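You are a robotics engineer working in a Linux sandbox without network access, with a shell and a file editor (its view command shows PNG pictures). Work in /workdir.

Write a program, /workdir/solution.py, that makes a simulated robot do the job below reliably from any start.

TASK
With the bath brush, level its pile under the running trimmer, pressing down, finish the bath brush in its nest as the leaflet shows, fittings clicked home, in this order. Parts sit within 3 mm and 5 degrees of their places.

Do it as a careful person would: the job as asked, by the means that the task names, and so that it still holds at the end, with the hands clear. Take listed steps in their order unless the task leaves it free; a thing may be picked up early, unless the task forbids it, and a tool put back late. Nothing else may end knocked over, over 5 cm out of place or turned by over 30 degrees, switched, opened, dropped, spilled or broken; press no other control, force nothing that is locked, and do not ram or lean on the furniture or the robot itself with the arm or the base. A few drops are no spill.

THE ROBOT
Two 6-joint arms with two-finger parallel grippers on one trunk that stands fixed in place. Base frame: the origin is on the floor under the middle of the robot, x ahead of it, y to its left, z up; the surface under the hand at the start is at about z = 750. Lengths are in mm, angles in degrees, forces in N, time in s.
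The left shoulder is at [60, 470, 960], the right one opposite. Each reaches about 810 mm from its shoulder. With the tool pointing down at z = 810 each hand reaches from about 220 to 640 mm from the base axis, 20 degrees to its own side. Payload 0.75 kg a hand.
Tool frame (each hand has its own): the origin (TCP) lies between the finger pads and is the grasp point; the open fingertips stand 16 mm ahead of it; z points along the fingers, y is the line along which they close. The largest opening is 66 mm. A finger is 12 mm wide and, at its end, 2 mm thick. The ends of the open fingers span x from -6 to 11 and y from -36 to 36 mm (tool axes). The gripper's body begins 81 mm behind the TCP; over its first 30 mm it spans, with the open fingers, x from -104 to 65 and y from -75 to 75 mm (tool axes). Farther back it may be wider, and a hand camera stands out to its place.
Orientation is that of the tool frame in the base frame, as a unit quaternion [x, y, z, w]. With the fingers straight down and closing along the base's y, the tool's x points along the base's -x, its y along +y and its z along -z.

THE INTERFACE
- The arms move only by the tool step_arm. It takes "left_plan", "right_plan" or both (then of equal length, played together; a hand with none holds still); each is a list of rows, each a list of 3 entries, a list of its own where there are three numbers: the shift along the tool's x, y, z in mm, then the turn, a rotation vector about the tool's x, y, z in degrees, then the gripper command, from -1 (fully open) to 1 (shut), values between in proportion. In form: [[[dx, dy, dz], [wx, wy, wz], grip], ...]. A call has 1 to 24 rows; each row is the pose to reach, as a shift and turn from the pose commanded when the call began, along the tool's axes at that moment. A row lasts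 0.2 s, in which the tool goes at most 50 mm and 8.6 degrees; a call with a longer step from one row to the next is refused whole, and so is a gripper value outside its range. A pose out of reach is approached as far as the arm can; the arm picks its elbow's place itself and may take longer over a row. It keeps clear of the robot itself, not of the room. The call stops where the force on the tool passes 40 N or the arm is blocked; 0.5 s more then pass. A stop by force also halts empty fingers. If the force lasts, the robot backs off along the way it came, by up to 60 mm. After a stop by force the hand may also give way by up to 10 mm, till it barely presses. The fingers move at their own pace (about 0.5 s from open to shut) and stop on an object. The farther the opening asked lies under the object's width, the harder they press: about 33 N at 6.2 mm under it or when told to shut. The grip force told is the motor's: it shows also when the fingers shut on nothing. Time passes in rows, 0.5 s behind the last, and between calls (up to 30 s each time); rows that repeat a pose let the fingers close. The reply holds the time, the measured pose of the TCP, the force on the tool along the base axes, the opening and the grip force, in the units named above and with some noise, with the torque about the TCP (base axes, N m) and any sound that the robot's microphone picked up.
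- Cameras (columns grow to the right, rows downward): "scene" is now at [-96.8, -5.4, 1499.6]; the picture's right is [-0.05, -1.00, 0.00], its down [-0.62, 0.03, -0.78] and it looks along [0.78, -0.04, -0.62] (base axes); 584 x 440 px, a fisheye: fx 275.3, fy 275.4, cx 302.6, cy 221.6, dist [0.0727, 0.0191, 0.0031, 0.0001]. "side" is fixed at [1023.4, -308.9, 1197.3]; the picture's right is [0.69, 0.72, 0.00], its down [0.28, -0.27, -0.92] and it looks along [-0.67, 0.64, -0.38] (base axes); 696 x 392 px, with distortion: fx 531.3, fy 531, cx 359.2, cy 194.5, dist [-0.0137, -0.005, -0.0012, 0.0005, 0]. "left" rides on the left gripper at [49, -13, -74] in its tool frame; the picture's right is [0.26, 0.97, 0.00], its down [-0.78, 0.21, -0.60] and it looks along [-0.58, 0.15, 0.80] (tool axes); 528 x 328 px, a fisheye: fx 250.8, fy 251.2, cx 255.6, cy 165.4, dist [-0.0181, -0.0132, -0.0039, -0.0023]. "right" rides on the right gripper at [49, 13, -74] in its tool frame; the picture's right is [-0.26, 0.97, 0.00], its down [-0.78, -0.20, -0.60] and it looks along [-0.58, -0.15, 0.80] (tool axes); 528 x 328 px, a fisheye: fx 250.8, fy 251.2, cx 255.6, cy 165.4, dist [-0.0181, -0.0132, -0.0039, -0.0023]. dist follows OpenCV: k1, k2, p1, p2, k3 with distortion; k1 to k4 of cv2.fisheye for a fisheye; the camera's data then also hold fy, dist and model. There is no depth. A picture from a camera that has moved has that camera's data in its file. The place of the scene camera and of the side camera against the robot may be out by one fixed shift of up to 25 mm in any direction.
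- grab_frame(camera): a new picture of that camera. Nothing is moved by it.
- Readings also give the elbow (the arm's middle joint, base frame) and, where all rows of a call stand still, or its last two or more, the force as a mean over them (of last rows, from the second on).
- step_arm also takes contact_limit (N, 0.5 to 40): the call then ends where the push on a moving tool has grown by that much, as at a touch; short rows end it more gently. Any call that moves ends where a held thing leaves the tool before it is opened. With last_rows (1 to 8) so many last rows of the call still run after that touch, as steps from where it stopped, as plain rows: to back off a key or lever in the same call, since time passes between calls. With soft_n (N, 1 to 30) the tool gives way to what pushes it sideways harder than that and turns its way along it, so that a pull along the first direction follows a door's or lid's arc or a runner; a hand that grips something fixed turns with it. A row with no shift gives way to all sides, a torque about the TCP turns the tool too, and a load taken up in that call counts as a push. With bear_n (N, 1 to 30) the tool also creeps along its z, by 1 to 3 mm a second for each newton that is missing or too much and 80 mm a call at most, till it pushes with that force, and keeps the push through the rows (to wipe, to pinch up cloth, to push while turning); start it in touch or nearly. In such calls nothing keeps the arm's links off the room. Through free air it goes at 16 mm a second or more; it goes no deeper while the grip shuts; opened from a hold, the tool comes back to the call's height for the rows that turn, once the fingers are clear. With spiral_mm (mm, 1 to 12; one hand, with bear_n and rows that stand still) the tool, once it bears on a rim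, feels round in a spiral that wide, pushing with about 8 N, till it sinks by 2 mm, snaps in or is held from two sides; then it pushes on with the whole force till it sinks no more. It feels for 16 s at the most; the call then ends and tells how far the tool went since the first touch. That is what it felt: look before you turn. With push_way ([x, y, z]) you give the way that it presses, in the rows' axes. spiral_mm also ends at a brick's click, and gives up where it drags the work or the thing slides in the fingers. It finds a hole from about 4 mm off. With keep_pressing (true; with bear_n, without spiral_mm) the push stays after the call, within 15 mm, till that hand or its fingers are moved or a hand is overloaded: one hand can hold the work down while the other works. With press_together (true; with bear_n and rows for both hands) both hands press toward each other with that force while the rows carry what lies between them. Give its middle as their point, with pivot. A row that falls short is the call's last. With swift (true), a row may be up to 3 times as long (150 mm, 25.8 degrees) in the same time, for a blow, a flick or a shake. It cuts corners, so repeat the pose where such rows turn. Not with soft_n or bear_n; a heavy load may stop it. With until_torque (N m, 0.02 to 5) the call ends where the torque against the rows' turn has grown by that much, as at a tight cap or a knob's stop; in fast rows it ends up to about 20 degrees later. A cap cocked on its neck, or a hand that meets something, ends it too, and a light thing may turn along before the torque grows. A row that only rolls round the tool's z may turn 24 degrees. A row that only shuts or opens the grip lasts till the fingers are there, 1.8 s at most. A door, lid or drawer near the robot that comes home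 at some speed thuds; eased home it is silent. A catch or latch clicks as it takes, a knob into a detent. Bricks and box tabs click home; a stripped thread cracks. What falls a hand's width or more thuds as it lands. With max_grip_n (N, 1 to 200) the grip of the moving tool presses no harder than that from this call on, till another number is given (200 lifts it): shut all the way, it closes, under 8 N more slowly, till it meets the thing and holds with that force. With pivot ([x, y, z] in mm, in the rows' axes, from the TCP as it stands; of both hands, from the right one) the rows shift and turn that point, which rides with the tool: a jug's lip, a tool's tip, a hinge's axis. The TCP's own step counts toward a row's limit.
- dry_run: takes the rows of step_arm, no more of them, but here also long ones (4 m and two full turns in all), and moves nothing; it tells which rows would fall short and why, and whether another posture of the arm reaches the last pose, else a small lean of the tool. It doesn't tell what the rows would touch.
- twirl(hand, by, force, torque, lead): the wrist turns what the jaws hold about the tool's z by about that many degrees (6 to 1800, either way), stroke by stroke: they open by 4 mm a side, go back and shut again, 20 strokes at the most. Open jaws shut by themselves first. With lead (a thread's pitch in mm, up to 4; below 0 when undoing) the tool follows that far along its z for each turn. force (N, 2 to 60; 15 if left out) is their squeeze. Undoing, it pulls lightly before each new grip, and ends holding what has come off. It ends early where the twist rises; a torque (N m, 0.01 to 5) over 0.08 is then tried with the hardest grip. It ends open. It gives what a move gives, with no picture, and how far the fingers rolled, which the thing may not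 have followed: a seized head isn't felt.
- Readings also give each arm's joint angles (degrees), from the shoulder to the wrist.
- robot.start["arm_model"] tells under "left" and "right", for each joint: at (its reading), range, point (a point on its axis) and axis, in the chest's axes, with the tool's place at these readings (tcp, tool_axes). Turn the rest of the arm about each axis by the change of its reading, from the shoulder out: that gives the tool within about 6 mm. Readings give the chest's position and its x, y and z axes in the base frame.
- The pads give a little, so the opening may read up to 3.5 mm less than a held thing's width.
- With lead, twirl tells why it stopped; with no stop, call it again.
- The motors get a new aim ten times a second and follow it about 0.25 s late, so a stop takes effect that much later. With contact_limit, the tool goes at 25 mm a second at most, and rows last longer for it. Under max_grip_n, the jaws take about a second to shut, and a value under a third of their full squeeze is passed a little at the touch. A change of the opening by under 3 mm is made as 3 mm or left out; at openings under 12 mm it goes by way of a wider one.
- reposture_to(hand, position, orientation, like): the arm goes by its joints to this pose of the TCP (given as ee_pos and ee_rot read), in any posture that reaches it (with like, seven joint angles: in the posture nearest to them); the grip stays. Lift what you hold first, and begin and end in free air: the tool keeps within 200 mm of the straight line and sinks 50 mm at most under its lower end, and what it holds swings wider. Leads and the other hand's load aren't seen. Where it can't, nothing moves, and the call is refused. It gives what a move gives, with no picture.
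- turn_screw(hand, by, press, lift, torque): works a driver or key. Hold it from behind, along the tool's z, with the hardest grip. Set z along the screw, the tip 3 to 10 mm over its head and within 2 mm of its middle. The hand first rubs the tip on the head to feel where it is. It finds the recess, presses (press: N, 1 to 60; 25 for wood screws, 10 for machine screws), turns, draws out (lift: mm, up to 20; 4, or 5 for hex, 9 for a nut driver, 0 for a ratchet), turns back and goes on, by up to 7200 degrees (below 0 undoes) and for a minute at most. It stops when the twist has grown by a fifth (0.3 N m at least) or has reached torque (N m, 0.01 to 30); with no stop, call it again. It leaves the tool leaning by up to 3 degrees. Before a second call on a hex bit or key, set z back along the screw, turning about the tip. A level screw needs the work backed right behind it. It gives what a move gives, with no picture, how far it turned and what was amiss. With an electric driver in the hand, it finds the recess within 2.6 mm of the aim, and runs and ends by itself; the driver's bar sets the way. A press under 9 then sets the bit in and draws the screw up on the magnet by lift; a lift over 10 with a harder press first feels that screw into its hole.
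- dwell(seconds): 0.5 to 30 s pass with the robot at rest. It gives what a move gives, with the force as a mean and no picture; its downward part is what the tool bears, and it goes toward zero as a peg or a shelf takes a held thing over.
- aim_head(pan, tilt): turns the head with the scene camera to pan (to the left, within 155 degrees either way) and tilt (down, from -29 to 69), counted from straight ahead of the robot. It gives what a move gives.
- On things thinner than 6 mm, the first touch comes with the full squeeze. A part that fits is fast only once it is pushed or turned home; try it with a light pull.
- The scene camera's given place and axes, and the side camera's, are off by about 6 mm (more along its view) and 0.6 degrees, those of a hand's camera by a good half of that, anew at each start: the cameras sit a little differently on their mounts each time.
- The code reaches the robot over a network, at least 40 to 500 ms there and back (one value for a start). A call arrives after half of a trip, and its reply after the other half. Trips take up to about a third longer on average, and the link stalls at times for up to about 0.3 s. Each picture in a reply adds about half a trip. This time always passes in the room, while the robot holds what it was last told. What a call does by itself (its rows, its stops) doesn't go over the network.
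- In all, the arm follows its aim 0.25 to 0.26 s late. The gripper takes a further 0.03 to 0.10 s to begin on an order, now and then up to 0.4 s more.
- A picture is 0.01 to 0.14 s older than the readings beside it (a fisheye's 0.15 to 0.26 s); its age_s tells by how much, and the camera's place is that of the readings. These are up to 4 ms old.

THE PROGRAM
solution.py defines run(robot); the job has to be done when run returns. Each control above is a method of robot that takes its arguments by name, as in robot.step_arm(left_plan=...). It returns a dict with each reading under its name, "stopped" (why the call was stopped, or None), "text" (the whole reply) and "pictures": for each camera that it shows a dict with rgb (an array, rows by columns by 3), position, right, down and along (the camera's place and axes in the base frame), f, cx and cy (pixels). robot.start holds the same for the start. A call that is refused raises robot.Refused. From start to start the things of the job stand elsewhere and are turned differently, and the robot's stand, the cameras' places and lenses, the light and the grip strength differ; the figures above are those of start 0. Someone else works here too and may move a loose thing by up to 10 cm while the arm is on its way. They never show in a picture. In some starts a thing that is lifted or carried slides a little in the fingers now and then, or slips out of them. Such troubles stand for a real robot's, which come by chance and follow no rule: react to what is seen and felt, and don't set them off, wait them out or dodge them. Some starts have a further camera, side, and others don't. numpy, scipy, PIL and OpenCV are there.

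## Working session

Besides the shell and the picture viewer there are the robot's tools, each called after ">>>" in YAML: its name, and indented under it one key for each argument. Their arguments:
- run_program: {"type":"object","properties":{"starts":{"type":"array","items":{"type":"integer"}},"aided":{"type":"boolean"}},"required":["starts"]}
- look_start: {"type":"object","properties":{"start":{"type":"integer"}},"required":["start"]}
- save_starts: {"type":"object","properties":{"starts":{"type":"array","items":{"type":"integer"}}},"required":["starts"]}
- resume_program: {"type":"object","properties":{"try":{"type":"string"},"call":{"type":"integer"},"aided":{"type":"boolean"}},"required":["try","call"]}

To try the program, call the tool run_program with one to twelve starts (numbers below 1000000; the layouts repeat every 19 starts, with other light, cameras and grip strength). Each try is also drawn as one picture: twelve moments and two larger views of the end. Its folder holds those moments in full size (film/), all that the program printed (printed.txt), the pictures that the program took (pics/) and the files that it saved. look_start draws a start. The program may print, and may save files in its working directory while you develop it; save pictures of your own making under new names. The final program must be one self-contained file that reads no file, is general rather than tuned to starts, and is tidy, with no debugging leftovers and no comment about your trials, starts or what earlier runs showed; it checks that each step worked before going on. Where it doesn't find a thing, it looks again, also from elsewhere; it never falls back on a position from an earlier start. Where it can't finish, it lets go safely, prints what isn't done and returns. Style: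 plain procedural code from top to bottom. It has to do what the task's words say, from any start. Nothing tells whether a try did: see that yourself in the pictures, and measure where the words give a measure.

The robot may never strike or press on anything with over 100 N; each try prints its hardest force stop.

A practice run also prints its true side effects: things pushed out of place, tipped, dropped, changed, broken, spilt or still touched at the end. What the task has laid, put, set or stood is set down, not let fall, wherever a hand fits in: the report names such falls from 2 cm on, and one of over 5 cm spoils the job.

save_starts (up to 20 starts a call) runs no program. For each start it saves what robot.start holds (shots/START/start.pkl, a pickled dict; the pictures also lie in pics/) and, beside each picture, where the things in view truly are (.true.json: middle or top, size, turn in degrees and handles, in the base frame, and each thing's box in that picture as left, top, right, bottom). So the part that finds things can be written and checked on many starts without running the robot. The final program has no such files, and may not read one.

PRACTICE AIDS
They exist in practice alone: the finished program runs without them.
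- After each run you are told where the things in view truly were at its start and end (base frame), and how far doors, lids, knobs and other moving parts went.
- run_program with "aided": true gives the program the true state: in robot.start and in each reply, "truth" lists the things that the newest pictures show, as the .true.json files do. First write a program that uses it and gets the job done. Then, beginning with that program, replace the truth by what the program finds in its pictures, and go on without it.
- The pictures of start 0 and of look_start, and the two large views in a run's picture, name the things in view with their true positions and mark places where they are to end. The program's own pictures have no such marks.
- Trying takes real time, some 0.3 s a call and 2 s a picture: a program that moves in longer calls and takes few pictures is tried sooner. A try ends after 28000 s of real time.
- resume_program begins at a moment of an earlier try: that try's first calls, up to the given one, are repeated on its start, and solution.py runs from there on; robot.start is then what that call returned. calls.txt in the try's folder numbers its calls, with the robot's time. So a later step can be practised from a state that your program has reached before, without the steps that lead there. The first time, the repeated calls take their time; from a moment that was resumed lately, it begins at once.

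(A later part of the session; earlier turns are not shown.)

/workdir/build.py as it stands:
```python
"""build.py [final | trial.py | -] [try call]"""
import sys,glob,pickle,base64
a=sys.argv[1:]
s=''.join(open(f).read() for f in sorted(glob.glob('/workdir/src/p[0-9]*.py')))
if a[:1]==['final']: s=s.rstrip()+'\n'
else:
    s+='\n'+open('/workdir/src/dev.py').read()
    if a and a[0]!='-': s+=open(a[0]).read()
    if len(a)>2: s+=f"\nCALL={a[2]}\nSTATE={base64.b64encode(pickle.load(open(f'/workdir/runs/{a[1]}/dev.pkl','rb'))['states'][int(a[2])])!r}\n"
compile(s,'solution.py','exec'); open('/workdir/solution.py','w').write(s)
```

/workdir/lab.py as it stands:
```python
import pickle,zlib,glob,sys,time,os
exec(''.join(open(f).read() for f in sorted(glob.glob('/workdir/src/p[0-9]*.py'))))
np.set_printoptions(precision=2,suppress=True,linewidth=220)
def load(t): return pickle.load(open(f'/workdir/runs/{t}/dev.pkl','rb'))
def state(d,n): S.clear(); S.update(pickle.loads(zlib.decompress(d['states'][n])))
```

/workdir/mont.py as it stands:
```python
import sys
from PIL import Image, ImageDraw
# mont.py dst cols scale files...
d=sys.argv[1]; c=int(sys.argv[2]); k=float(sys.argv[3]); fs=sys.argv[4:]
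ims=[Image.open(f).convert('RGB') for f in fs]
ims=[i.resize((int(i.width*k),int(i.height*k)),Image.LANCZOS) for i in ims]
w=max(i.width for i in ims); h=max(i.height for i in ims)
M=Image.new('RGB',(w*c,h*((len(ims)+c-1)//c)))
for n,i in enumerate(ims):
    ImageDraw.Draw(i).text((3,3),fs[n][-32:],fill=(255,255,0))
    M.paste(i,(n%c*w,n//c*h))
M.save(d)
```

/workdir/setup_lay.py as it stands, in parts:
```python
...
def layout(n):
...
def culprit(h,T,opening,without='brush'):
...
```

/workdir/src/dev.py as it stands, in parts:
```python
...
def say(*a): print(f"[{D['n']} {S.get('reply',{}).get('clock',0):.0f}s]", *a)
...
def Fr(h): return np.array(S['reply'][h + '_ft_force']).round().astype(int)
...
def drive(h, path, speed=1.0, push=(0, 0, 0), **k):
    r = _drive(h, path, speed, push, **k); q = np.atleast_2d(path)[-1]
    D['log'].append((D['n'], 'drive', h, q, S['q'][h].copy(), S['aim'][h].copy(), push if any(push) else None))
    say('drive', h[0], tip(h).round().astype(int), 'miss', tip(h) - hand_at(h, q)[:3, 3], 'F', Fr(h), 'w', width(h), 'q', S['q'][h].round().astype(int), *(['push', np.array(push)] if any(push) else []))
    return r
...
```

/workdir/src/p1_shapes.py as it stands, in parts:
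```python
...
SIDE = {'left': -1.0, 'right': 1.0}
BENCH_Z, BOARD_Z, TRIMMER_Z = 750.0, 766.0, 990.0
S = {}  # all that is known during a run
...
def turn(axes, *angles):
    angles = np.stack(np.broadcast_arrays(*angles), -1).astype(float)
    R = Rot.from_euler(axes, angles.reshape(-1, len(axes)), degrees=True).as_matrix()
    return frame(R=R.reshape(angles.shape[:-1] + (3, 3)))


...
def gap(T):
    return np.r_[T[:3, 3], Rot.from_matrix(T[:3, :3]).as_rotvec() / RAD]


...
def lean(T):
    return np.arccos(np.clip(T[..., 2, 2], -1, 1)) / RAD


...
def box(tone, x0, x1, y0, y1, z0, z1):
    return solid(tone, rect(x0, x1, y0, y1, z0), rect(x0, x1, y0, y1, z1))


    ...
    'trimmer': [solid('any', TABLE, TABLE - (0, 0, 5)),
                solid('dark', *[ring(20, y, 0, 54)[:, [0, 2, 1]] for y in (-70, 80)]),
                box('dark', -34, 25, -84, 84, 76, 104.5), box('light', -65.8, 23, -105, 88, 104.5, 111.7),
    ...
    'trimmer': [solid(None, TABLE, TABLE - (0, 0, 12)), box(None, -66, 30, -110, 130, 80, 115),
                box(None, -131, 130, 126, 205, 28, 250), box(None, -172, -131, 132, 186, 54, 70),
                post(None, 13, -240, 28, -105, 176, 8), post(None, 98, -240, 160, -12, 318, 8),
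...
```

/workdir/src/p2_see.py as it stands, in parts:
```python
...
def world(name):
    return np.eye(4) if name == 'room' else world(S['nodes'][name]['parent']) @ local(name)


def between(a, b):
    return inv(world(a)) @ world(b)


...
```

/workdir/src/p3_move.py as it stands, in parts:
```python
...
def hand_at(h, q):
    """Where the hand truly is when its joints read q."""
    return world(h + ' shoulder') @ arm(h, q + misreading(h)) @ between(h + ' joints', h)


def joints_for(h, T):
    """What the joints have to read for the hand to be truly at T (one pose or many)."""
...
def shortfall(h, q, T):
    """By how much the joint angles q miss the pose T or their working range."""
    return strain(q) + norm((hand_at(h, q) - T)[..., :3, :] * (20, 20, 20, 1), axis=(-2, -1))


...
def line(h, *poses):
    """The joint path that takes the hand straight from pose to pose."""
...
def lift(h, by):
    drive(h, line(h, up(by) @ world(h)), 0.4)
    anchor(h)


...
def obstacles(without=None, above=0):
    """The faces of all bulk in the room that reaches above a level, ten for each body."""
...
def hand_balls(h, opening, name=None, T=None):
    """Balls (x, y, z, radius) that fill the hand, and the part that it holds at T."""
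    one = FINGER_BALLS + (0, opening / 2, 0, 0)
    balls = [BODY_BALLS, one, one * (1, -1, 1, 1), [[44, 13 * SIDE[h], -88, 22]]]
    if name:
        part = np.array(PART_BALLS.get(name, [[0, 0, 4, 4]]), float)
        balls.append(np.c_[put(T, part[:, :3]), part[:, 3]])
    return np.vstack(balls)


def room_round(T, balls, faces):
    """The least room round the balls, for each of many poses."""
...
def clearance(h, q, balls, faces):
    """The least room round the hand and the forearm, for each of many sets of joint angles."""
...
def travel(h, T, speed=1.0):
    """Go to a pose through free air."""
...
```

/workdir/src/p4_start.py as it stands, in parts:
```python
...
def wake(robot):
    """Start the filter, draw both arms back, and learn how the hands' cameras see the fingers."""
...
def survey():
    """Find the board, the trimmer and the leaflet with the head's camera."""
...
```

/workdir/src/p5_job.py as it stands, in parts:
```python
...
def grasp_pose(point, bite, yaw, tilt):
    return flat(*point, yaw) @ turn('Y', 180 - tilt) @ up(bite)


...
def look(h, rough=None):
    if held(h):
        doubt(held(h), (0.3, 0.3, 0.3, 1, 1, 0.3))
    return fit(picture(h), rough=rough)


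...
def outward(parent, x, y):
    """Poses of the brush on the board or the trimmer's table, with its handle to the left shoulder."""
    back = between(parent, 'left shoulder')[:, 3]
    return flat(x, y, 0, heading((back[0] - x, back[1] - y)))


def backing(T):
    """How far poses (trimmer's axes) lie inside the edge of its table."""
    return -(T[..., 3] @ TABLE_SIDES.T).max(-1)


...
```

View /tmp/m.png

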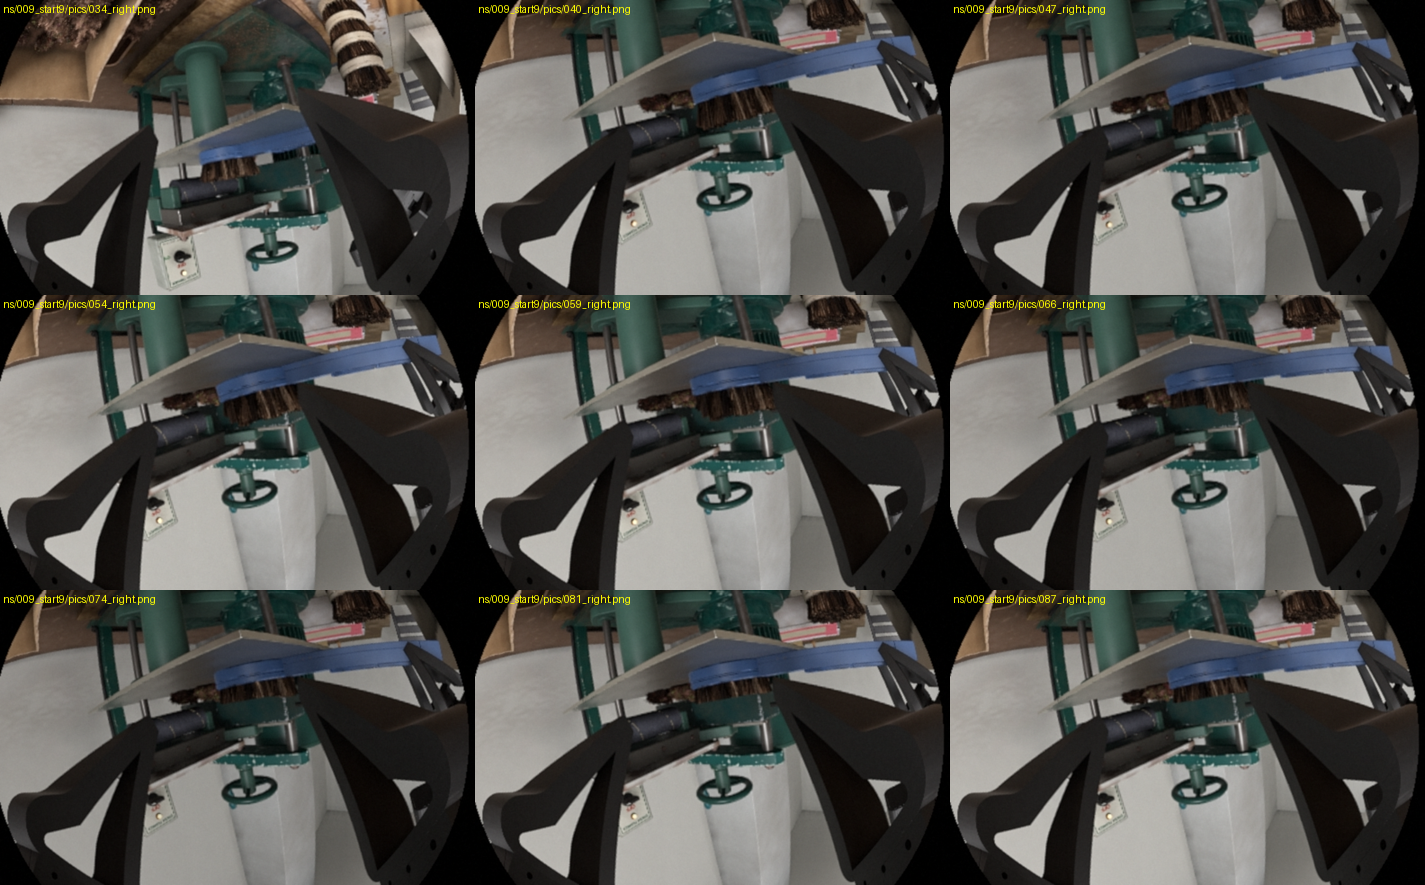

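```bash
cd /workdir && python - <<'E'
from PIL import Image
a=Image.open('runs/009_start9/film/10_137s.png'); print(a.size)
b=Image.open('shots/9/pics/000_side.png'); c=Image.open('start0/pics/000_side.png'); print(b.size)
M=Image.new('RGB',(1392,1100)); M.paste(a.resize((int(a.width*700/a.height),700)),(0,0)); M.paste(b,(0,705)); M.paste(c,(696,705)); M.save('/tmp/m.png')
E
```

```text
(640, 400)
(696, 392)
```

View /tmp/m.png

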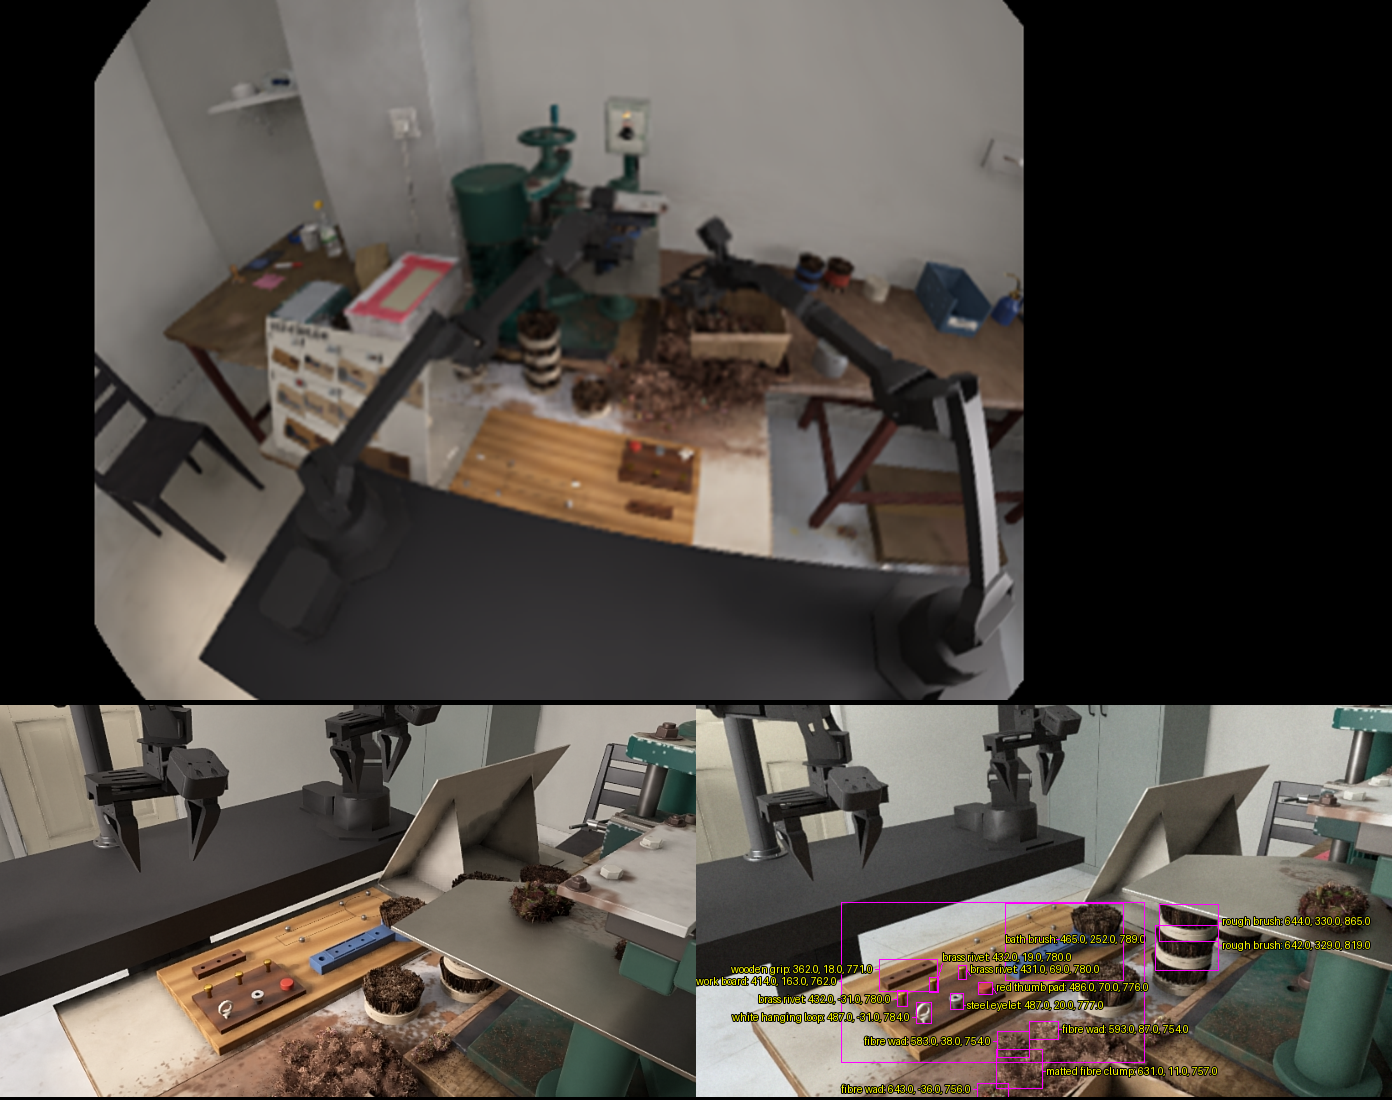

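```bash
cd /workdir && cat > x4.py <<'E'
def trial(robot):
    wake(robot); survey(); h='left'
    T=lambda z,tilt,x=-90,y=-45: world('trimmer')@outward('trimmer',x,y)@grasp_pose((0,0,z),0,180,tilt)
    S['grip'][h]=0; travel(h,T(70,60)); look(h,'trimmer')
    for tilt in (50,62,74,84):
        drive(h,line(h,T(65,tilt)),.5,learn=.4); look(h)
        drive(h,line(h,T(0,tilt)),.12,(0,0,-2)) if tilt<70 else None
        for z in (range(50,0,-6) if tilt>70 else []):
            drive(h,line(h,T(z,tilt)),.12)
            if between('trimmer',h)[2,3]>z+5: break
        look(h); G=between('trimmer',h); say('TOUCH',tilt,G[:3,3],180-lean(G),'cam',between('trimmer','left camera')[:3,3],Fr(h))
    lift(h,40)
E
python build.py x4.py
```

```text
(no output)
```

>>> run_program:
  starts: [9]
  aided: true

```text
start 9: the program ran to its end; ended at 28 s after 22 calls; force stops 0; side effects: none; picture: runs/018_start9/film.png
truly, at the start (base frame, mm): bath brush middle [371.0, 226.0, 789.0], turned -91.0 degrees; work board middle [318.0, 139.0, 762.0], turned -91.0 degrees; wooden grip middle [261.0, -5.0, 771.0], turned -91.0 degrees; brass rivet middle [332.0, 44.0, 780.0], turned -91.0 degrees; brass rivet middle [331.0, -6.0, 780.0], turned -91.0 degrees; brass rivet middle [330.0, -56.0, 780.0], turned -91.0 degrees; red thumb pad middle [387.0, 43.0, 776.0], turned -91.0 degrees; steel eyelet middle [386.0, -7.0, 777.0], turned -91.0 degrees; white hanging loop middle [385.0, -57.0, 784.0], turned -91.0 degrees; rough brush middle [546.0, 281.0, 911.0], turned 60.0 degrees; rough brush middle [544.0, 280.0, 865.0], turned 10.0 degrees; rough brush middle [542.0, 279.0, 819.0], turned -40.0 degrees; fibre wad middle [483.0, -12.0, 754.0]; matted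 fibre clump middle [531.0, -39.0, 757.0], turned -90.0 degrees; fibre wad middle [493.0, 37.0, 754.0]; fibre wad middle [543.0, -86.0, 756.0]
truly, at the end (base frame, mm): bath brush middle [371.0, 226.0, 789.0], turned -91.0 degrees; work board middle [318.0, 139.0, 762.0], turned -91.0 degrees; wooden grip middle [261.0, -5.0, 771.0], turned -91.0 degrees; brass rivet middle [332.0, 44.0, 780.0], turned -91.0 degrees; brass rivet middle [331.0, -6.0, 780.0], turned -91.0 degrees; brass rivet middle [330.0, -56.0, 780.0], turned -91.0 degrees; red thumb pad middle [387.0, 43.0, 776.0], turned -91.0 degrees; steel eyelet middle [386.0, -7.0, 777.0], turned -91.0 degrees; white hanging loop middle [385.0, -57.0, 784.0], turned -91.0 degrees
```

```bash
cd /workdir && cut -c1-170 runs/018_start9/printed.txt | tail -42
```

```text
[3 4s] drive l [ 142  160 1139] miss [1.2 0.2 0.2] F [ 2 -4  4] w 65.9 q [ 75 -30 108   0  65  30]
[5 7s] drive l [ 164   71 1330] miss [ 0.6 -4.7 -4.1] F [ 0  5 -4] w 65.9 q [ 75 -29 108  -1   5  31]
[7 10s] drive l [ 159   93 1224] miss [ 0.1 -0.3 -0.9] F [-1 -5  3] w 65.9 q [ 75 -30 108   0  35  30]
[9 13s] drive l [ 114  259 1101] miss [ 0.3 -0.8  1.4] F [-1 -2 -1] w 65.9 q [ 75 -30 108   0  94  30]
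[13 18s] drive r [ 140 -159 1139] miss [-0.2  1.1  0.1] F [2 4 4] w 65.9 q [ 75 -30 108   0  65  30]
[15 21s] drive r [ 168  -73 1330] miss [ 4.6  3.2 -4.1] F [-1 -3 -5] w 65.9 q [ 75 -29 108  -1   5  31]
[17 23s] drive r [ 156  -93 1224] miss [-3.   0.  -0.5] F [3 5 3] w 65.9 q [ 75 -30 108   0  35  30]
[19 26s] drive r [ 115 -258 1099] miss [ 1.1  2.  -1.1] F [ 0 -3 -4] w 65.9 q [ 75 -29 108   0  95  30]
[22 28s] seek board 0.6 [347.3 134.6 766.   -0.   -0.  -90.5]
[22 28s] seek trimmer 0.79 [861.7 160.4 990.4  -0.4  -0.1   2.5]
[22 28s] seek leaflet 0.46 [241.3 608.7 750.    0.    0.    6.4]
Traceback (most recent call last):
  File "solution.py", line 1213, in run
    (globals().get('trial') or _run)(robot)
    ~~~~~~~~~~~~~~~~~~~~~~~~~~~~~~~~^^^^^^^
  File "solution.py", line 1220, in trial
    S['grip'][h]=0; travel(h,T(70,60)); look(h,'trimmer')
                    ~~~~~~^^^^^^^^^^^^
  File "solution.py", line 776, in travel
    raise Trouble(f'the {h} arm cannot reach')
<run_path>.Trouble: the left arm cannot reach

                                                                                                                                                                          
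```

```bash
cd /workdir && cat > x4.py <<'E'
def trial(robot):
    survey(); h='left'
    T=lambda z,tilt,x=-95,y=5: world('trimmer')@outward('trimmer',x,y)@grasp_pose((0,0,z),0,180,tilt)
    look('left','board'); look('right','board'); say(gap(world('board')))
    S['grip'][h]=0; travel(h,T(90,70,-190,40)); look(h,'trimmer'); say(gap(world('board')))
    for tilt in (70,84):
        drive(h,line(h,T(60,tilt)),.5,learn=.4); look(h)
        for z in range(50,0,-6):
            drive(h,line(h,T(z,tilt)),.12)
            if between('trimmer',h)[2,3]>z+5: break
        look(h); G=between('trimmer',h); say('TOUCH',tilt,G[:3,3],180-lean(G),'cam',between('trimmer','left camera')[:3,3],Fr(h))
    lift(h,40)
E
python build.py x4.py 018_start9 20
```

```text
(no output)
```

>>> resume_program:
  try: "018_start9"
  call: 20

```text
start 9: the program ran to its end; ended at 59 s after 22 calls; force stops 0; side effects: none; picture: runs/019_start9/film.png
truly, at the start (base frame, mm): bath brush middle [371.0, 226.0, 789.0], turned -91.0 degrees; work board middle [318.0, 139.0, 762.0], turned -91.0 degrees; wooden grip middle [261.0, -5.0, 771.0], turned -91.0 degrees; brass rivet middle [332.0, 44.0, 780.0], turned -91.0 degrees; brass rivet middle [331.0, -6.0, 780.0], turned -91.0 degrees; brass rivet middle [330.0, -56.0, 780.0], turned -91.0 degrees; red thumb pad middle [387.0, 43.0, 776.0], turned -91.0 degrees; steel eyelet middle [386.0, -7.0, 777.0], turned -91.0 degrees; white hanging loop middle [385.0, -57.0, 784.0], turned -91.0 degrees; rough brush middle [546.0, 281.0, 911.0], turned 60.0 degrees; rough brush middle [544.0, 280.0, 865.0], turned 10.0 degrees; rough brush middle [542.0, 279.0, 819.0], turned -40.0 degrees; fibre wad middle [483.0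, -12.0, 754.0]; matted fibre clump middle [531.0, -39.0, 757.0], turned -90.0 degrees; fibre wad middle [493.0, 37.0, 754.0]; fibre wad middle [543.0, -86.0, 756.0]
truly, at the end (base frame, mm): bath brush middle [371.0, 226.0, 789.0], turned -91.0 degrees; work board middle [318.0, 139.0, 762.0], turned -91.0 degrees; wooden grip middle [261.0, -5.0, 771.0], turned -91.0 degrees; brass rivet middle [332.0, 44.0, 780.0], turned -91.0 degrees; brass rivet middle [331.0, -6.0, 780.0], turned -91.0 degrees; brass rivet middle [330.0, -56.0, 780.0], turned -91.0 degrees; red thumb pad middle [387.0, 43.0, 776.0], turned -91.0 degrees; steel eyelet middle [386.0, -7.0, 777.0], turned -91.0 degrees; white hanging loop middle [385.0, -57.0, 784.0], turned -91.0 degrees; dark fibre wad middle [686.0, 184.0, 1001.0]; dark fibre wad middle [798.0, 188.0, 1000.0]; sanding drum middle [835.0, 157.0, 1044.0], turned to 191414.5 degrees (shut 0.0, open 360.0); trimmer head middle [843.0, 251.0, 1062.0], slid to -0.0 (shut -6.0, open 10.0); clamp screw middle [672.0, 313.0, 1052.0], turned to 180.0 degrees (shut 0.0, open 180.0); height handwheel middle [839.0, 333.0, 1220.0], turned to -1.0 degrees (shut -540.0, open 900.0); rough brush middle [546.0, 281.0, 911.0], turned 60.0 degrees
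truly, parts that move: clamp screw turns from 0 (shut) to 180 (open) degrees: 180 at the start, 180 to 180 on the way, 180 at the end; sanding drum turns from 0 (shut) to 360 (open) degrees: 120277 at the start, 120277 to 191414 on the way, 191414 at the end; trimmer head slides from -6 (shut) to 10 (open) mm: -0 at the start, -0 to -0 on the way, -0 at the end; height handwheel turns from -540 (shut) to 900 (open) degrees: -0.7 at the start, -1 to -0.7 on the way, -1 at the end
```

```bash
cd /workdir && cut -c1-150 runs/019_start9/printed.txt | tail -42
```

```text
[22 28s] seek board 0.66 [351.8 139.1 766.   -0.   -0.  -90.7]
[22 28s] seek trimmer 0.77 [865.8 164.3 990.9  -0.4  -0.1   2.2]
[22 28s] seek leaflet 0.44 [244.1 527.4 750.    0.    0.    0.2]
[23 28s] look l l-0.95 l+0.73 bd0.70 tr0.87 lt0.17 bh1.00 gp0.94 r10.82 r20.89 r30.66 pd0.50 et0.93 lp0.88 
[24 28s] look r r-0.80 r+0.76 bd0.93 tr0.57 bh0.77 gp1.00 r10.59 r21.00 r31.00 pd0.88 et0.85 lp1.00 
[24 28s] [314.8 142.5 766.    0.    0.  -91.2]
[25 34s] drive l [ 640  195 1079] miss [-0.5 -1.3 -1.4] F [-9  2 -2] w 33.0 q [25 18 85  3  6 -5]
[26 34s] look l l-1.00 l+0.87 tr0.45 
[26 34s] [313.2 144.1 766.    0.    0.  -91.1]
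[27 38s] drive l [ 734  168 1052] miss [-0.3  1.4  1.9] F [-14   6  -2] w 33.0 q [24 41 53  5 15 -7]
[28 38s] look l l-0.45 l+0.40 tr0.64 
[29 40s] drive l [ 734  167 1041] miss [-0.3  0.2  0.5] F [2 0 3] w 33.0 q [24 41 55  4 14 -6]
[30 42s] drive l [ 735  168 1035] miss [0.4 0.6 0.9] F [1 1 2] w 33.0 q [24 41 55  4 13 -6]
[31 43s] drive l [ 734  168 1029] miss [-0.1  1.   0.4] F [3 0 3] w 33.0 q [24 41 56  4 12 -6]
[32 45s] drive l [ 734  167 1021] miss [-0.1  0.  -0.9] F [-4  2  1] w 33.0 q [24 42 57  5 11 -7]
[33 47s] drive l [ 735  167 1018] miss [0.7 0.  1.9] F [2 1 2] w 33.0 q [24 42 57  4 10 -7]
[34 48s] drive l [ 735  167 1015] miss [ 0.7 -0.1  4.4] F [ 3 -1  6] w 33.0 q [24 42 58  4  9 -7]
[35 50s] drive l [ 736  167 1016] miss [ 1.7  0.2 11.8] F [ 5 -1  9] w 33.0 q [24 42 58  4  8 -6]
[36 50s] look l l-0.08 tr0.28 
[36 50s] TOUCH 70 [-92.1   4.8  25.2] 71.20566256605802 cam [-188.4   35.2    9.7] [ 5 -1  9]
[37 53s] drive l [ 735  166 1045] miss [ 0.5 -1.4 -5. ] F [13 -8 -1] w 33.0 q [24 40 64 -3 -9  0]
[38 53s] look l l-0.58 tr0.28 
[39 55s] drive l [ 735  166 1044] miss [ 0.1 -0.3  3.7] F [10 -3  0] w 33.0 q [ 24  40  65   0 -10  -2]
[40 57s] drive l [ 734  166 1041] miss [-0.3 -0.2  6.2] F [1 0 5] w 33.0 q [ 24  41  66   0 -12  -1]
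[41 57s] look l l-0.26 l+0.31 tr0.10 
[41 57s] TOUCH 84 [-93.5   4.6  50.4] 84.76672210480616 cam [-184.2   32.2   12. ] [1 0 5]
[42 59s] drive l [ 737  167 1077] miss [ 1.   1.  -3.9] F [ 1  1 -5] w 33.0 q [24 39 61  3 -6 -4]
                                                                                                                                                      
```

```bash
cd /workdir; python mont.py /tmp/m.png 2 0.75 runs/019_start9/fit0{26,28,36,38}.jpg
```

```text
(no output)
```

View /tmp/m.png

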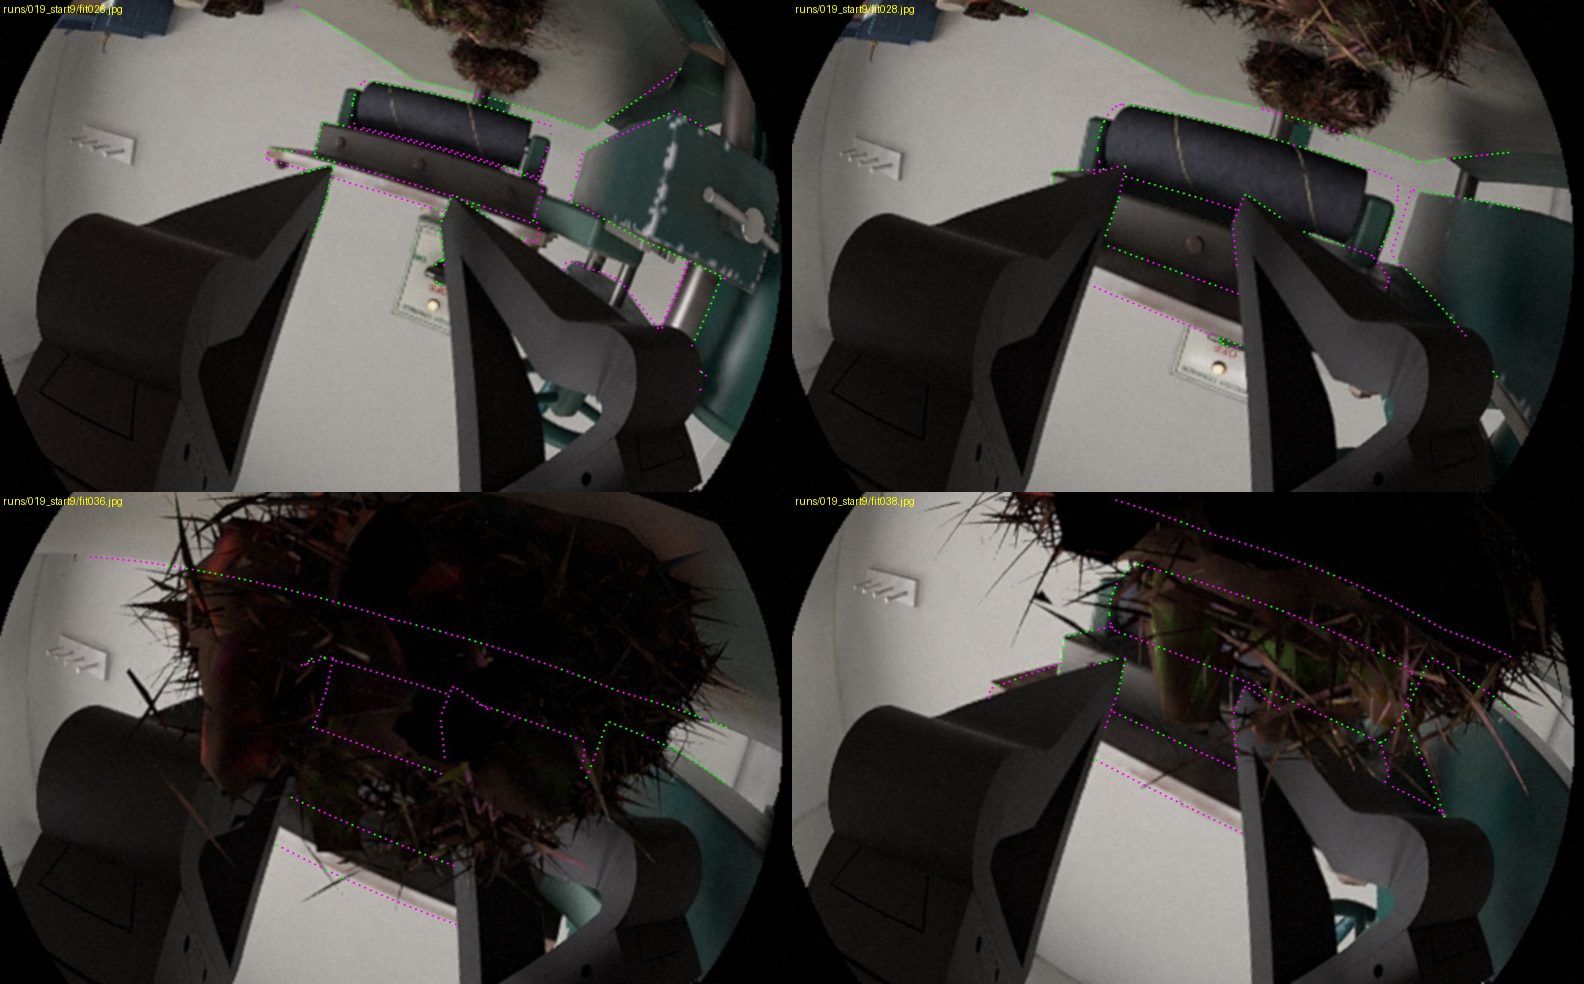

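```bash
cd /workdir; python - <<'E'
p='src/p3_move.py'; s=open(p).read()
s=s.replace("[[44, 13 * SIDE[h], -88, 22]]","[[47, 14 * SIDE[h], -97, 14]]")
open(p,'w').write(s)
p='src/p1_shapes.py'; s=open(p).read()
s=s.replace("box(None, -172, -131, 132, 186, 54, 70),","box(None, -170, -131, 132, 187, 58, 66),")
s=s.replace("for y in (-70, 80)]),","for y in (-66, 66)]),")
open(p,'w').write(s)
E
python /tmp/o.py | grep -v "^       \[.*\] 0.0 \[([0-9][0-9]" | cut -c1-130
```

```text
9 [835. 157.] cost 203 along 178.0 tilt 75 [-16.   8.] back [-3, 7, 18, 29, 40, 51] 0.4
       [104. -18.] 0.0 [(5, 'trimmer', 0, (2, -18, -3)), (32, 'trimmer', 6, (47, -14, -97))]
       [ 91. -13.] 0.0 [(5, 'trimmer', 0, (8, -32, -56)), (15, 'trimmer', 3, (-15, 30, -56))]
       [80. -8.] 0.0 [(0, 'trimmer', 3, (-17, 32, -70)), (4, 'trimmer', 0, (11, -32, -70))]
15 [835. 157.] cost 203 along 178.0 tilt 75 [-16.   8.] back [-3, 7, 18, 29, 40, 51] 0.5
       [104. -18.] 0.0 [(5, 'trimmer', 0, (2, -18, -3)), (32, 'trimmer', 6, (47, -14, -97))]
       [ 91. -13.] 0.0 [(5, 'trimmer', 0, (8, -32, -56)), (15, 'trimmer', 3, (-15, 30, -56))]
       [80. -8.] 0.0 [(0, 'trimmer', 3, (-17, 32, -70)), (4, 'trimmer', 0, (11, -32, -70))]
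1 [835. 107.] cost 312 along 184.0 tilt 80 [-4. 20.] back [-20, -9, 0, 11, 22, 33] 0.4
       [ 91. -20.] 0.0 [(3, 'trimmer', 0, (5, -24, -25)), (17, 'trimmer', 3, (-15, 30, -56))]
       [ 80. -16.] 0.0 [(0, 'trimmer', 0, (8, -32, -56)), (0, 'trimmer', 2, (-8, 23, -25))]
3 [885. 107.] cost 260 along 184.0 tilt 75 [-16.   8.] back [-10, 0, 10, 21, 32, 43] 0.4
       [ 87. -11.] 0.0 [(5, 'trimmer', 0, (2, -18, -3)), (6, 'leaflet', 0, 'forearm')]
       [72. -5.] 0.0 [(5, 'trimmer', 0, (8, -32, -56)), (14, 'leaflet', 0, 'forearm')]
       [58.  2.] 0.0 [(0, 'trimmer', 3, (-17, 32, -70)), (4, 'trimmer', 0, (11, -32, -70))]
0 [935. 207.] cost 147 along 178.0 tilt 70 [-12.  12.] back [1, 12, 23, 34, 45, 56] 0.4
       [81. -1.] 0.0 [(6, 'trimmer', 0, (2, -18, -3)), (41, 'trimmer', 6, (47, -14, -97))]
       [61.  7.] 0.0 [(6, 'trimmer', 0, (2, 18, -3)), (23, 'trimmer', 3, (-15, 30, -56))]
       [41. 16.] 0.0 [(6, 'trimmer', 0, (2, 18, -3)), (7, 'trimmer', 3, (-2, 32, -87))]
2 [885.  57.] cost 316 along 172.0 tilt 80 [-8. 12.] back [-8, 3, 14, 25, 37, 43] 0.5
       [ 80. -15.] 0.0 [(5, 'trimmer', 0, (2, -18, -3)), (13, 'leaflet', 0, 'forearm')]
       [62. -7.] 0.0 [(3, 'trimmer', 0, (6, -28, -39)), (7, 'leaflet', 0, 'forearm')]
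       [46.  1.] 0.0 [(-6, 'trimmer', 2, (-11, 26, -39)), (-2, 'trimmer', 0, (11, -32, -70))]
11 [935. 157.] cost 240 along 178.0 tilt 75 [-8. 16.] back [-5, 5, 16, 27, 38, 49] 0.4
       [79. -8.] 0.0 [(5, 'trimmer', 0, (2, -18, -3)), (28, 'leaflet', 0, 'forearm')]
       [59.  1.] 0.0 [(5, 'trimmer', 0, (8, -32, -56)), (9, 'leaflet', 0, 'forearm')]
       [39. 11.] 0.0 [(0, 'trimmer', 3, (-17, 32, -70)), (0, 'leaflet', 0, 'forearm')]
17 [885.   7.] cost 428 along 184.0 tilt 80 [-16.   8.] back [-16, -5, 4, 15, 26, 34] 0.4
       [ 74. -13.] 0.0 [(7, 'leaflet', 0, 'forearm'), (11, 'trimmer', 0, (-2, -18, -3))]
       [56. -4.] 0.0 [(3, 'trimmer', 0, (5, -24, -25)), (9, 'leaflet', 0, 'forearm')]
       [37.  5.] 0.0 [(-2, 'trimmer', 2, (-11, 26, -39)), (-2, 'leaflet', 0, 'forearm')]
6 [935. 107.] cost 362 along 184.0 tilt 80 [ 0. 24.] back [-20, -9, 1, 12, 23, 34] 0.4
       [ 78. -14.] 0.0 [(9, 'leaflet', 0, 'forearm'), (13, 'trimmer', 0, (-2, -18, -3))]
       [58. -5.] 0.0 [(-1, 'leaflet', 0, 'forearm'), (3, 'trimmer', 0, (6, -28, -39))]
       [38.  4.] 0.0 [(0, 'trimmer', 0, (8, -32, -56)), (1, 'leaflet', 0, 'forearm')]
7 [935.  57.] cost 589 along 189.0 tilt 80 [ 0. 24.] back [-28, -17, -6, 4, 15, 25] 0.3
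       [51. -2.] 0.0 [(2, 'leaflet', 0, 'forearm'), (4, 'trimmer', 0, (5, -24, -25))]
       [24. 11.] 0.0 [(-9, 'leaflet', 0, 'forearm'), (1, 'trimmer', 0, (8, -32, -56))]
5 [935.   7.] cost 1758 along 189.0 tilt 80 [ 0. 24.] back [-31, -20, -9, 1, 11, 21] 0.5
       [36.  5.] 0.0 [(-3, 'leaflet', 0, 'forearm'), (4, 'trimmer', 0, (4, -20, -13))]
       [19. 13.] 21.0 [(-9, 'leaflet', 0, 'forearm'), (2, 'trimmer', 0, (4, -20, -13))]
```

```bash
cd /workdir && cat > /tmp/o.py <<'E'
exec(open('setup_lay.py').read())
DEPTH=40
def plan_stroke():
    xs = np.linspace(-60, DEPTH, 6)
    ends = np.array([(b + a, b) for a in (-12, 0, 12, 24) for b in range(-24, 25, 4)])
    ys = np.linspace(*ends.T, len(xs)).T
    seats, options = outward('trimmer', *np.broadcast_arrays(xs, ys)).reshape(-1, 4, 4), []
    balls = hand_balls('left', 34); every, tall = obstacles('brush'), obstacles('brush', TRIMMER_Z + 12)
    for along in (166, 172, 178, 184, 189):
        for tilt in range(42, 79, 4):
            G = grasp_pose((along, 0, 11.5), 0, 180, tilt)
            T = world('trimmer') @ seats @ G; q = joints_for('left', T)
            lack = np.array([(20 - room_round(T, balls, tall))/2, (10 - clearance('left', q, balls, tall))/2, (14 - room_round(T, balls[-1:], every))/1.5, 4-room_round(T,balls,every),
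                             (55 - q[:, 2]) / 3, (10 - backing(seats @ G)) / 5])
            cost = 30 * shortfall('left', q, T) + (np.maximum(lack, 0) ** 2).sum(0)
            cost = cost.reshape(ys.shape).sum(1) + ends[:, 1] ** 2 / 20 + abs(ends[:,0]-ends[:,1])/3
            options.append((cost.min() + (along - 166) ** 2 / 6 + tilt/2, G, np.c_[xs, ys[cost.argmin()]]))
    return min(options, key=lambda option: option[0])
for n in (9,1,3,0,2,11,17,6,7,5):
    layout(n); t=time.time(); c,G,track=plan_stroke(); t=time.time()-t
    print(n,world('trimmer')[:2,3].round(),'cost',round(c),'along',G[0,3],'tilt',round(180-lean(G)),track[[0,-1],1],'back',[int(backing(outward('trimmer',*p)@G)) for p in track],round(t,1))
    for p in track[[-1]]:
        T=world('trimmer')@outward('trimmer',*p)@G
        q,s,cu=culprit('left',T,34); print('      ',q[[2,4]],s,cu[:3],'cam',room_round(T[None],hand_balls('left',34)[-1:],obstacles('brush')).round())
E
python /tmp/o.py | cut -c1-180
```

```text
9 [835. 157.] cost 196 along 184.0 tilt 78 [-28. -16.] back [0, 11, 23, 36, 48, 60] 0.3
       [ 81. -13.] 0.0 [(2, 'trimmer', 0, (11, -32, -70)), (6, 'trimmer', 3, (-17, 32, -70)), (19, 'trimmer', 2, (6, 28, -39))] cam [14.]
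1 [835. 107.] cost 286 along 184.0 tilt 78 [-16.  -4.] back [-12, 0, 11, 24, 36, 48] 0.3
       [ 77. -11.] 0.0 [(2, 'trimmer', 0, (11, -32, -70)), (2, 'trimmer', 3, (-17, 32, -70)), (7, 'trimmer', 2, (-11, 26, -39))] cam [28.]
3 [885. 107.] cost 259 along 184.0 tilt 78 [-20.  -8.] back [-8, 3, 16, 28, 40, 52] 0.3
       [58. -2.] 0.0 [(2, 'trimmer', 0, (11, -32, -70)), (2, 'trimmer', 3, (-17, 32, -70)), (3, 'leaflet', 0, 'forearm')] cam [23.]
0 [935. 207.] cost 118 along 178.0 tilt 74 [-4.  8.] back [-3, 8, 20, 33, 45, 57] 0.3
       [47.  9.] 0.0 [(7, 'trimmer', 0, (2, 18, -3)), (9, 'trimmer', 3, (-17, 32, -70)), (20, 'trimmer', 2, (6, 28, -39))] cam [12.]
2 [885.  57.] cost 359 along 189.0 tilt 78 [-12.   0.] back [-21, -9, 2, 15, 27, 39] 0.3
       [52.  1.] 0.0 [(1, 'leaflet', 0, 'forearm'), (2, 'trimmer', 0, (11, -32, -70)), (2, 'trimmer', 3, (-17, 32, -70))] cam [28.]
11 [935. 157.] cost 176 along 184.0 tilt 78 [-20.  -8.] back [-2, 9, 21, 33, 46, 58] 0.3
       [41.  6.] 0.0 [(2, 'trimmer', 0, (11, -32, -70)), (8, 'trimmer', 3, (-17, 32, -70)), (8, 'leaflet', 0, 'forearm')] cam [14.]
17 [885.   7.] cost 598 along 184.0 tilt 78 [ 4. 16.] back [-30, -18, -6, 5, 17, 27] 0.4
       [39.  7.] 0.0 [(-3, 'trimmer', 2, (-8, 23, -25)), (-2, 'trimmer', 3, (-4, 58, -110)), (3, 'trimmer', 0, (8, -32, -56))] cam [28.]
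6 [935. 107.] cost 397 along 189.0 tilt 78 [-12.   0.] back [-16, -4, 7, 20, 32, 44] 0.3
       [34.  9.] 0.0 [(1, 'leaflet', 0, 'forearm'), (2, 'trimmer', 0, (11, -32, -70)), (2, 'trimmer', 3, (-17, 32, -70))] cam [28.]
7 [935.  57.] cost 714 along 189.0 tilt 78 [12. 24.] back [-36, -24, -12, 0, 12, 24] 0.3
       [22. 15.] 0.2 [(-9, 'leaflet', 0, 'forearm'), (2, 'trimmer', 3, (-17, 32, -70)), (3, 'trimmer', 0, (8, -32, -56))] cam [28.]
5 [935.   7.] cost 1962 along 189.0 tilt 78 [12. 24.] back [-39, -27, -15, -3, 9, 21] 0.3
       [19. 16.] 22.0 [(-10, 'leaflet', 0, 'forearm'), (3, 'trimmer', 0, (4, -20, -13)), (5, 'trimmer', 3, (-17, 32, -70))] cam [28.]
```

```bash
cd /workdir && cat > /tmp/o.py <<'E'
exec(open('setup_lay.py').read())
DEPTH=40
def plan_stroke():
    ends = [((-60, y + dy, skew * early), (DEPTH, y, skew)) for y in range(-12, 21, 8) for dy in (-8, 12) for skew in range(0, 17, 4) for early in (0, 1)]
    x, y, skew = np.linspace(*np.transpose(ends, (1, 2, 0)), 6, axis=-1)
    tracks, options = outward('trimmer', x, y) @ turn('Z', skew), []
    balls = hand_balls('left', 34); low, tall = obstacles('brush', TRIMMER_Z - 80), obstacles('brush', TRIMMER_Z + 12)
    for along in (166, 174, 182, 189):
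        for tilt in range(46, 79, 4):
            G = grasp_pose((along, 0, 11.5), 0, 180, tilt)
            T = tracks.reshape(-1, 4, 4) @ G; q = joints_for('left', world('trimmer') @ T); H = hand_at('left', q)
            lack = np.array([(22 - room_round(H, balls, tall))/2, (10 - clearance('left', q, balls[:1], tall))/2, (14 - room_round(H, balls[-1:], low))/1.5, 4-room_round(H,balls,low),
                             (55 - q[:, 2]) / 3, (10 - backing(T)) / 5, abs(q[:, 3]) / 20])
            cost = 10 * shortfall('left', q, world('trimmer') @ T) + (np.maximum(lack, 0) ** 2).sum(0)
            cost = cost.reshape(x.shape).sum(1) + (y[:, 2:] ** 2).sum(1) / 50
            options.append((cost.min() + (along - 166) ** 2 / 8 + tilt/2, G, tracks[cost.argmin()],ends[cost.argmin()],q.reshape(-1,6,6)[cost.argmin()]))
    return min(options, key=lambda option: option[0])
for n in (9,1,3,0,2,11,17,6,7,5):
    layout(n); t=time.time(); c,G,track,e,q=plan_stroke(); t=time.time()-t
    print(n,'cost',round(c),'along',G[0,3],'tilt',round(180-lean(G)),e,'back',backing(track@G).astype(int),'q4',q[:,3].astype(int),'q5',q[:,4].astype(int),round(t,1))
    T=world('trimmer')@track[-1]@G
    q,s,cu=culprit('left',T,34); print('      ',q[2],s,cu[:3],'cam',room_round(T[None],hand_balls('left',34)[-1:],obstacles('brush')).round())
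E
python /tmp/o.py | cut -c1-180
```

```text
9 cost 57 along 166.0 tilt 54 ((-60, -4, 0), (40, 4, 16)) back [ 0 16 33 51 70 89] q4 [  0 -12 -20 -26 -29 -30] q5 [18 21 25 30 36 43] 0.4
       44.0 0.0 [(8, 'trimmer', 0, (2, 18, -3)), (19, 'trimmer', 3, (-4, 58, -110)), (44, 'trimmer', 2, (-2, 32, -87))] cam [16.]
1 cost 105 along 182.0 tilt 54 ((-60, -4, 12), (40, 4, 12)) back [-2 10 24 37 50 63] q4 [-38 -35 -32 -30 -27 -25] q5 [27 29 31 33 36 39] 0.3
       47.0 0.0 [(8, 'trimmer', 0, (2, 18, -3)), (15, 'trimmer', 3, (-4, 58, -110)), (31, 'trimmer', 2, (-17, 32, -70))] cam [16.]
3 cost 219 along 189.0 tilt 62 ((-60, -12, 0), (40, -4, 8)) back [-18  -3  11  26  42  58] q4 [  0  -9 -16 -21 -22 -23] q5 [10 12 16 20 24 31] 0.3
       39.0 0.0 [(4, 'leaflet', 0, 'forearm'), (8, 'trimmer', 0, (2, 18, -3)), (15, 'trimmer', 3, (-2, 32, -87))] cam [12.]
0 cost 120 along 182.0 tilt 74 ((-60, -4, 0), (40, 4, 0)) back [-7  5 18 31 43 56] q4 [0 0 0 0 0 0] q5 [-8 -6 -3  0  3  7] 0.3
       48.0 0.0 [(7, 'trimmer', 0, (2, 18, -3)), (11, 'trimmer', 3, (-17, 32, -70)), (24, 'trimmer', 2, (6, 28, -39))] cam [13.]
2 cost 374 along 189.0 tilt 66 ((-60, -12, 0), (40, -4, 8)) back [-21  -7   7  22  37  53] q4 [  0  -9 -18 -24 -25 -24] q5 [ 6  9 12 17 22 30] 0.3
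       29.0 0.0 [(-3, 'leaflet', 0, 'forearm'), (7, 'trimmer', 0, (2, 18, -3)), (11, 'trimmer', 3, (-17, 32, -70))] cam [20.]
11 cost 199 along 189.0 tilt 74 ((-60, -20, 0), (40, -12, 0)) back [-7  5 18 31 43 56] q4 [0 0 0 0 0 0] q5 [-6 -4 -1  2  6 12] 0.3
       39.0 0.0 [(7, 'trimmer', 0, (2, 18, -3)), (10, 'trimmer', 3, (-17, 32, -70)), (10, 'leaflet', 0, 'forearm')] cam [17.]
17 cost 591 along 189.0 tilt 78 ((-60, -12, 0), (40, -4, 4)) back [-24 -10   2  16  30  43] q4 [  0   4   6   2  -9 -23] q5 [-10  -7  -4  -1   4  11] 0.3
       34.0 3.4 [(0, 'trimmer', 0, (11, -32, -70)), (1, 'leaflet', 0, 'forearm'), (5, 'trimmer', 3, (-4, 58, -110))] cam [28.]
6 cost 379 along 189.0 tilt 78 ((-60, -20, 0), (40, -12, 4)) back [-11   2  16  30  44  58] q4 [  0   4   6   0 -13 -23] q5 [-10  -7  -4   0   6  14] 0.3
       26.0 1.3 [(2, 'trimmer', 0, (11, -32, -70)), (9, 'leaflet', 0, 'forearm'), (14, 'trimmer', 3, (-17, 32, -70))] cam [12.]
7 cost 656 along 189.0 tilt 78 ((-60, -4, 0), (40, 4, 4)) back [-25 -11   1  15  29  43] q4 [  0   3   1  -7 -19 -20] q5 [-7 -4 -1  3 11 17] 0.3
       19.0 11.7 [(1, 'trimmer', 0, (11, -32, -70)), (8, 'leaflet', 0, 'forearm'), (9, 'trimmer', 3, (-17, 32, -70))] cam [28.]
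5 cost 1139 along 189.0 tilt 78 ((-60, 4, 0), (40, 12, 4)) back [-33 -20  -6   6  20  34] q4 [  0   0  -5 -15 -16 -20] q5 [-4  0  4 11 17 17] 0.4
       19.0 29.1 [(2, 'trimmer', 0, (5, -24, -25)), (2, 'leaflet', 0, 'forearm'), (13, 'trimmer', 3, (-15, 30, -56))] cam [28.]
```

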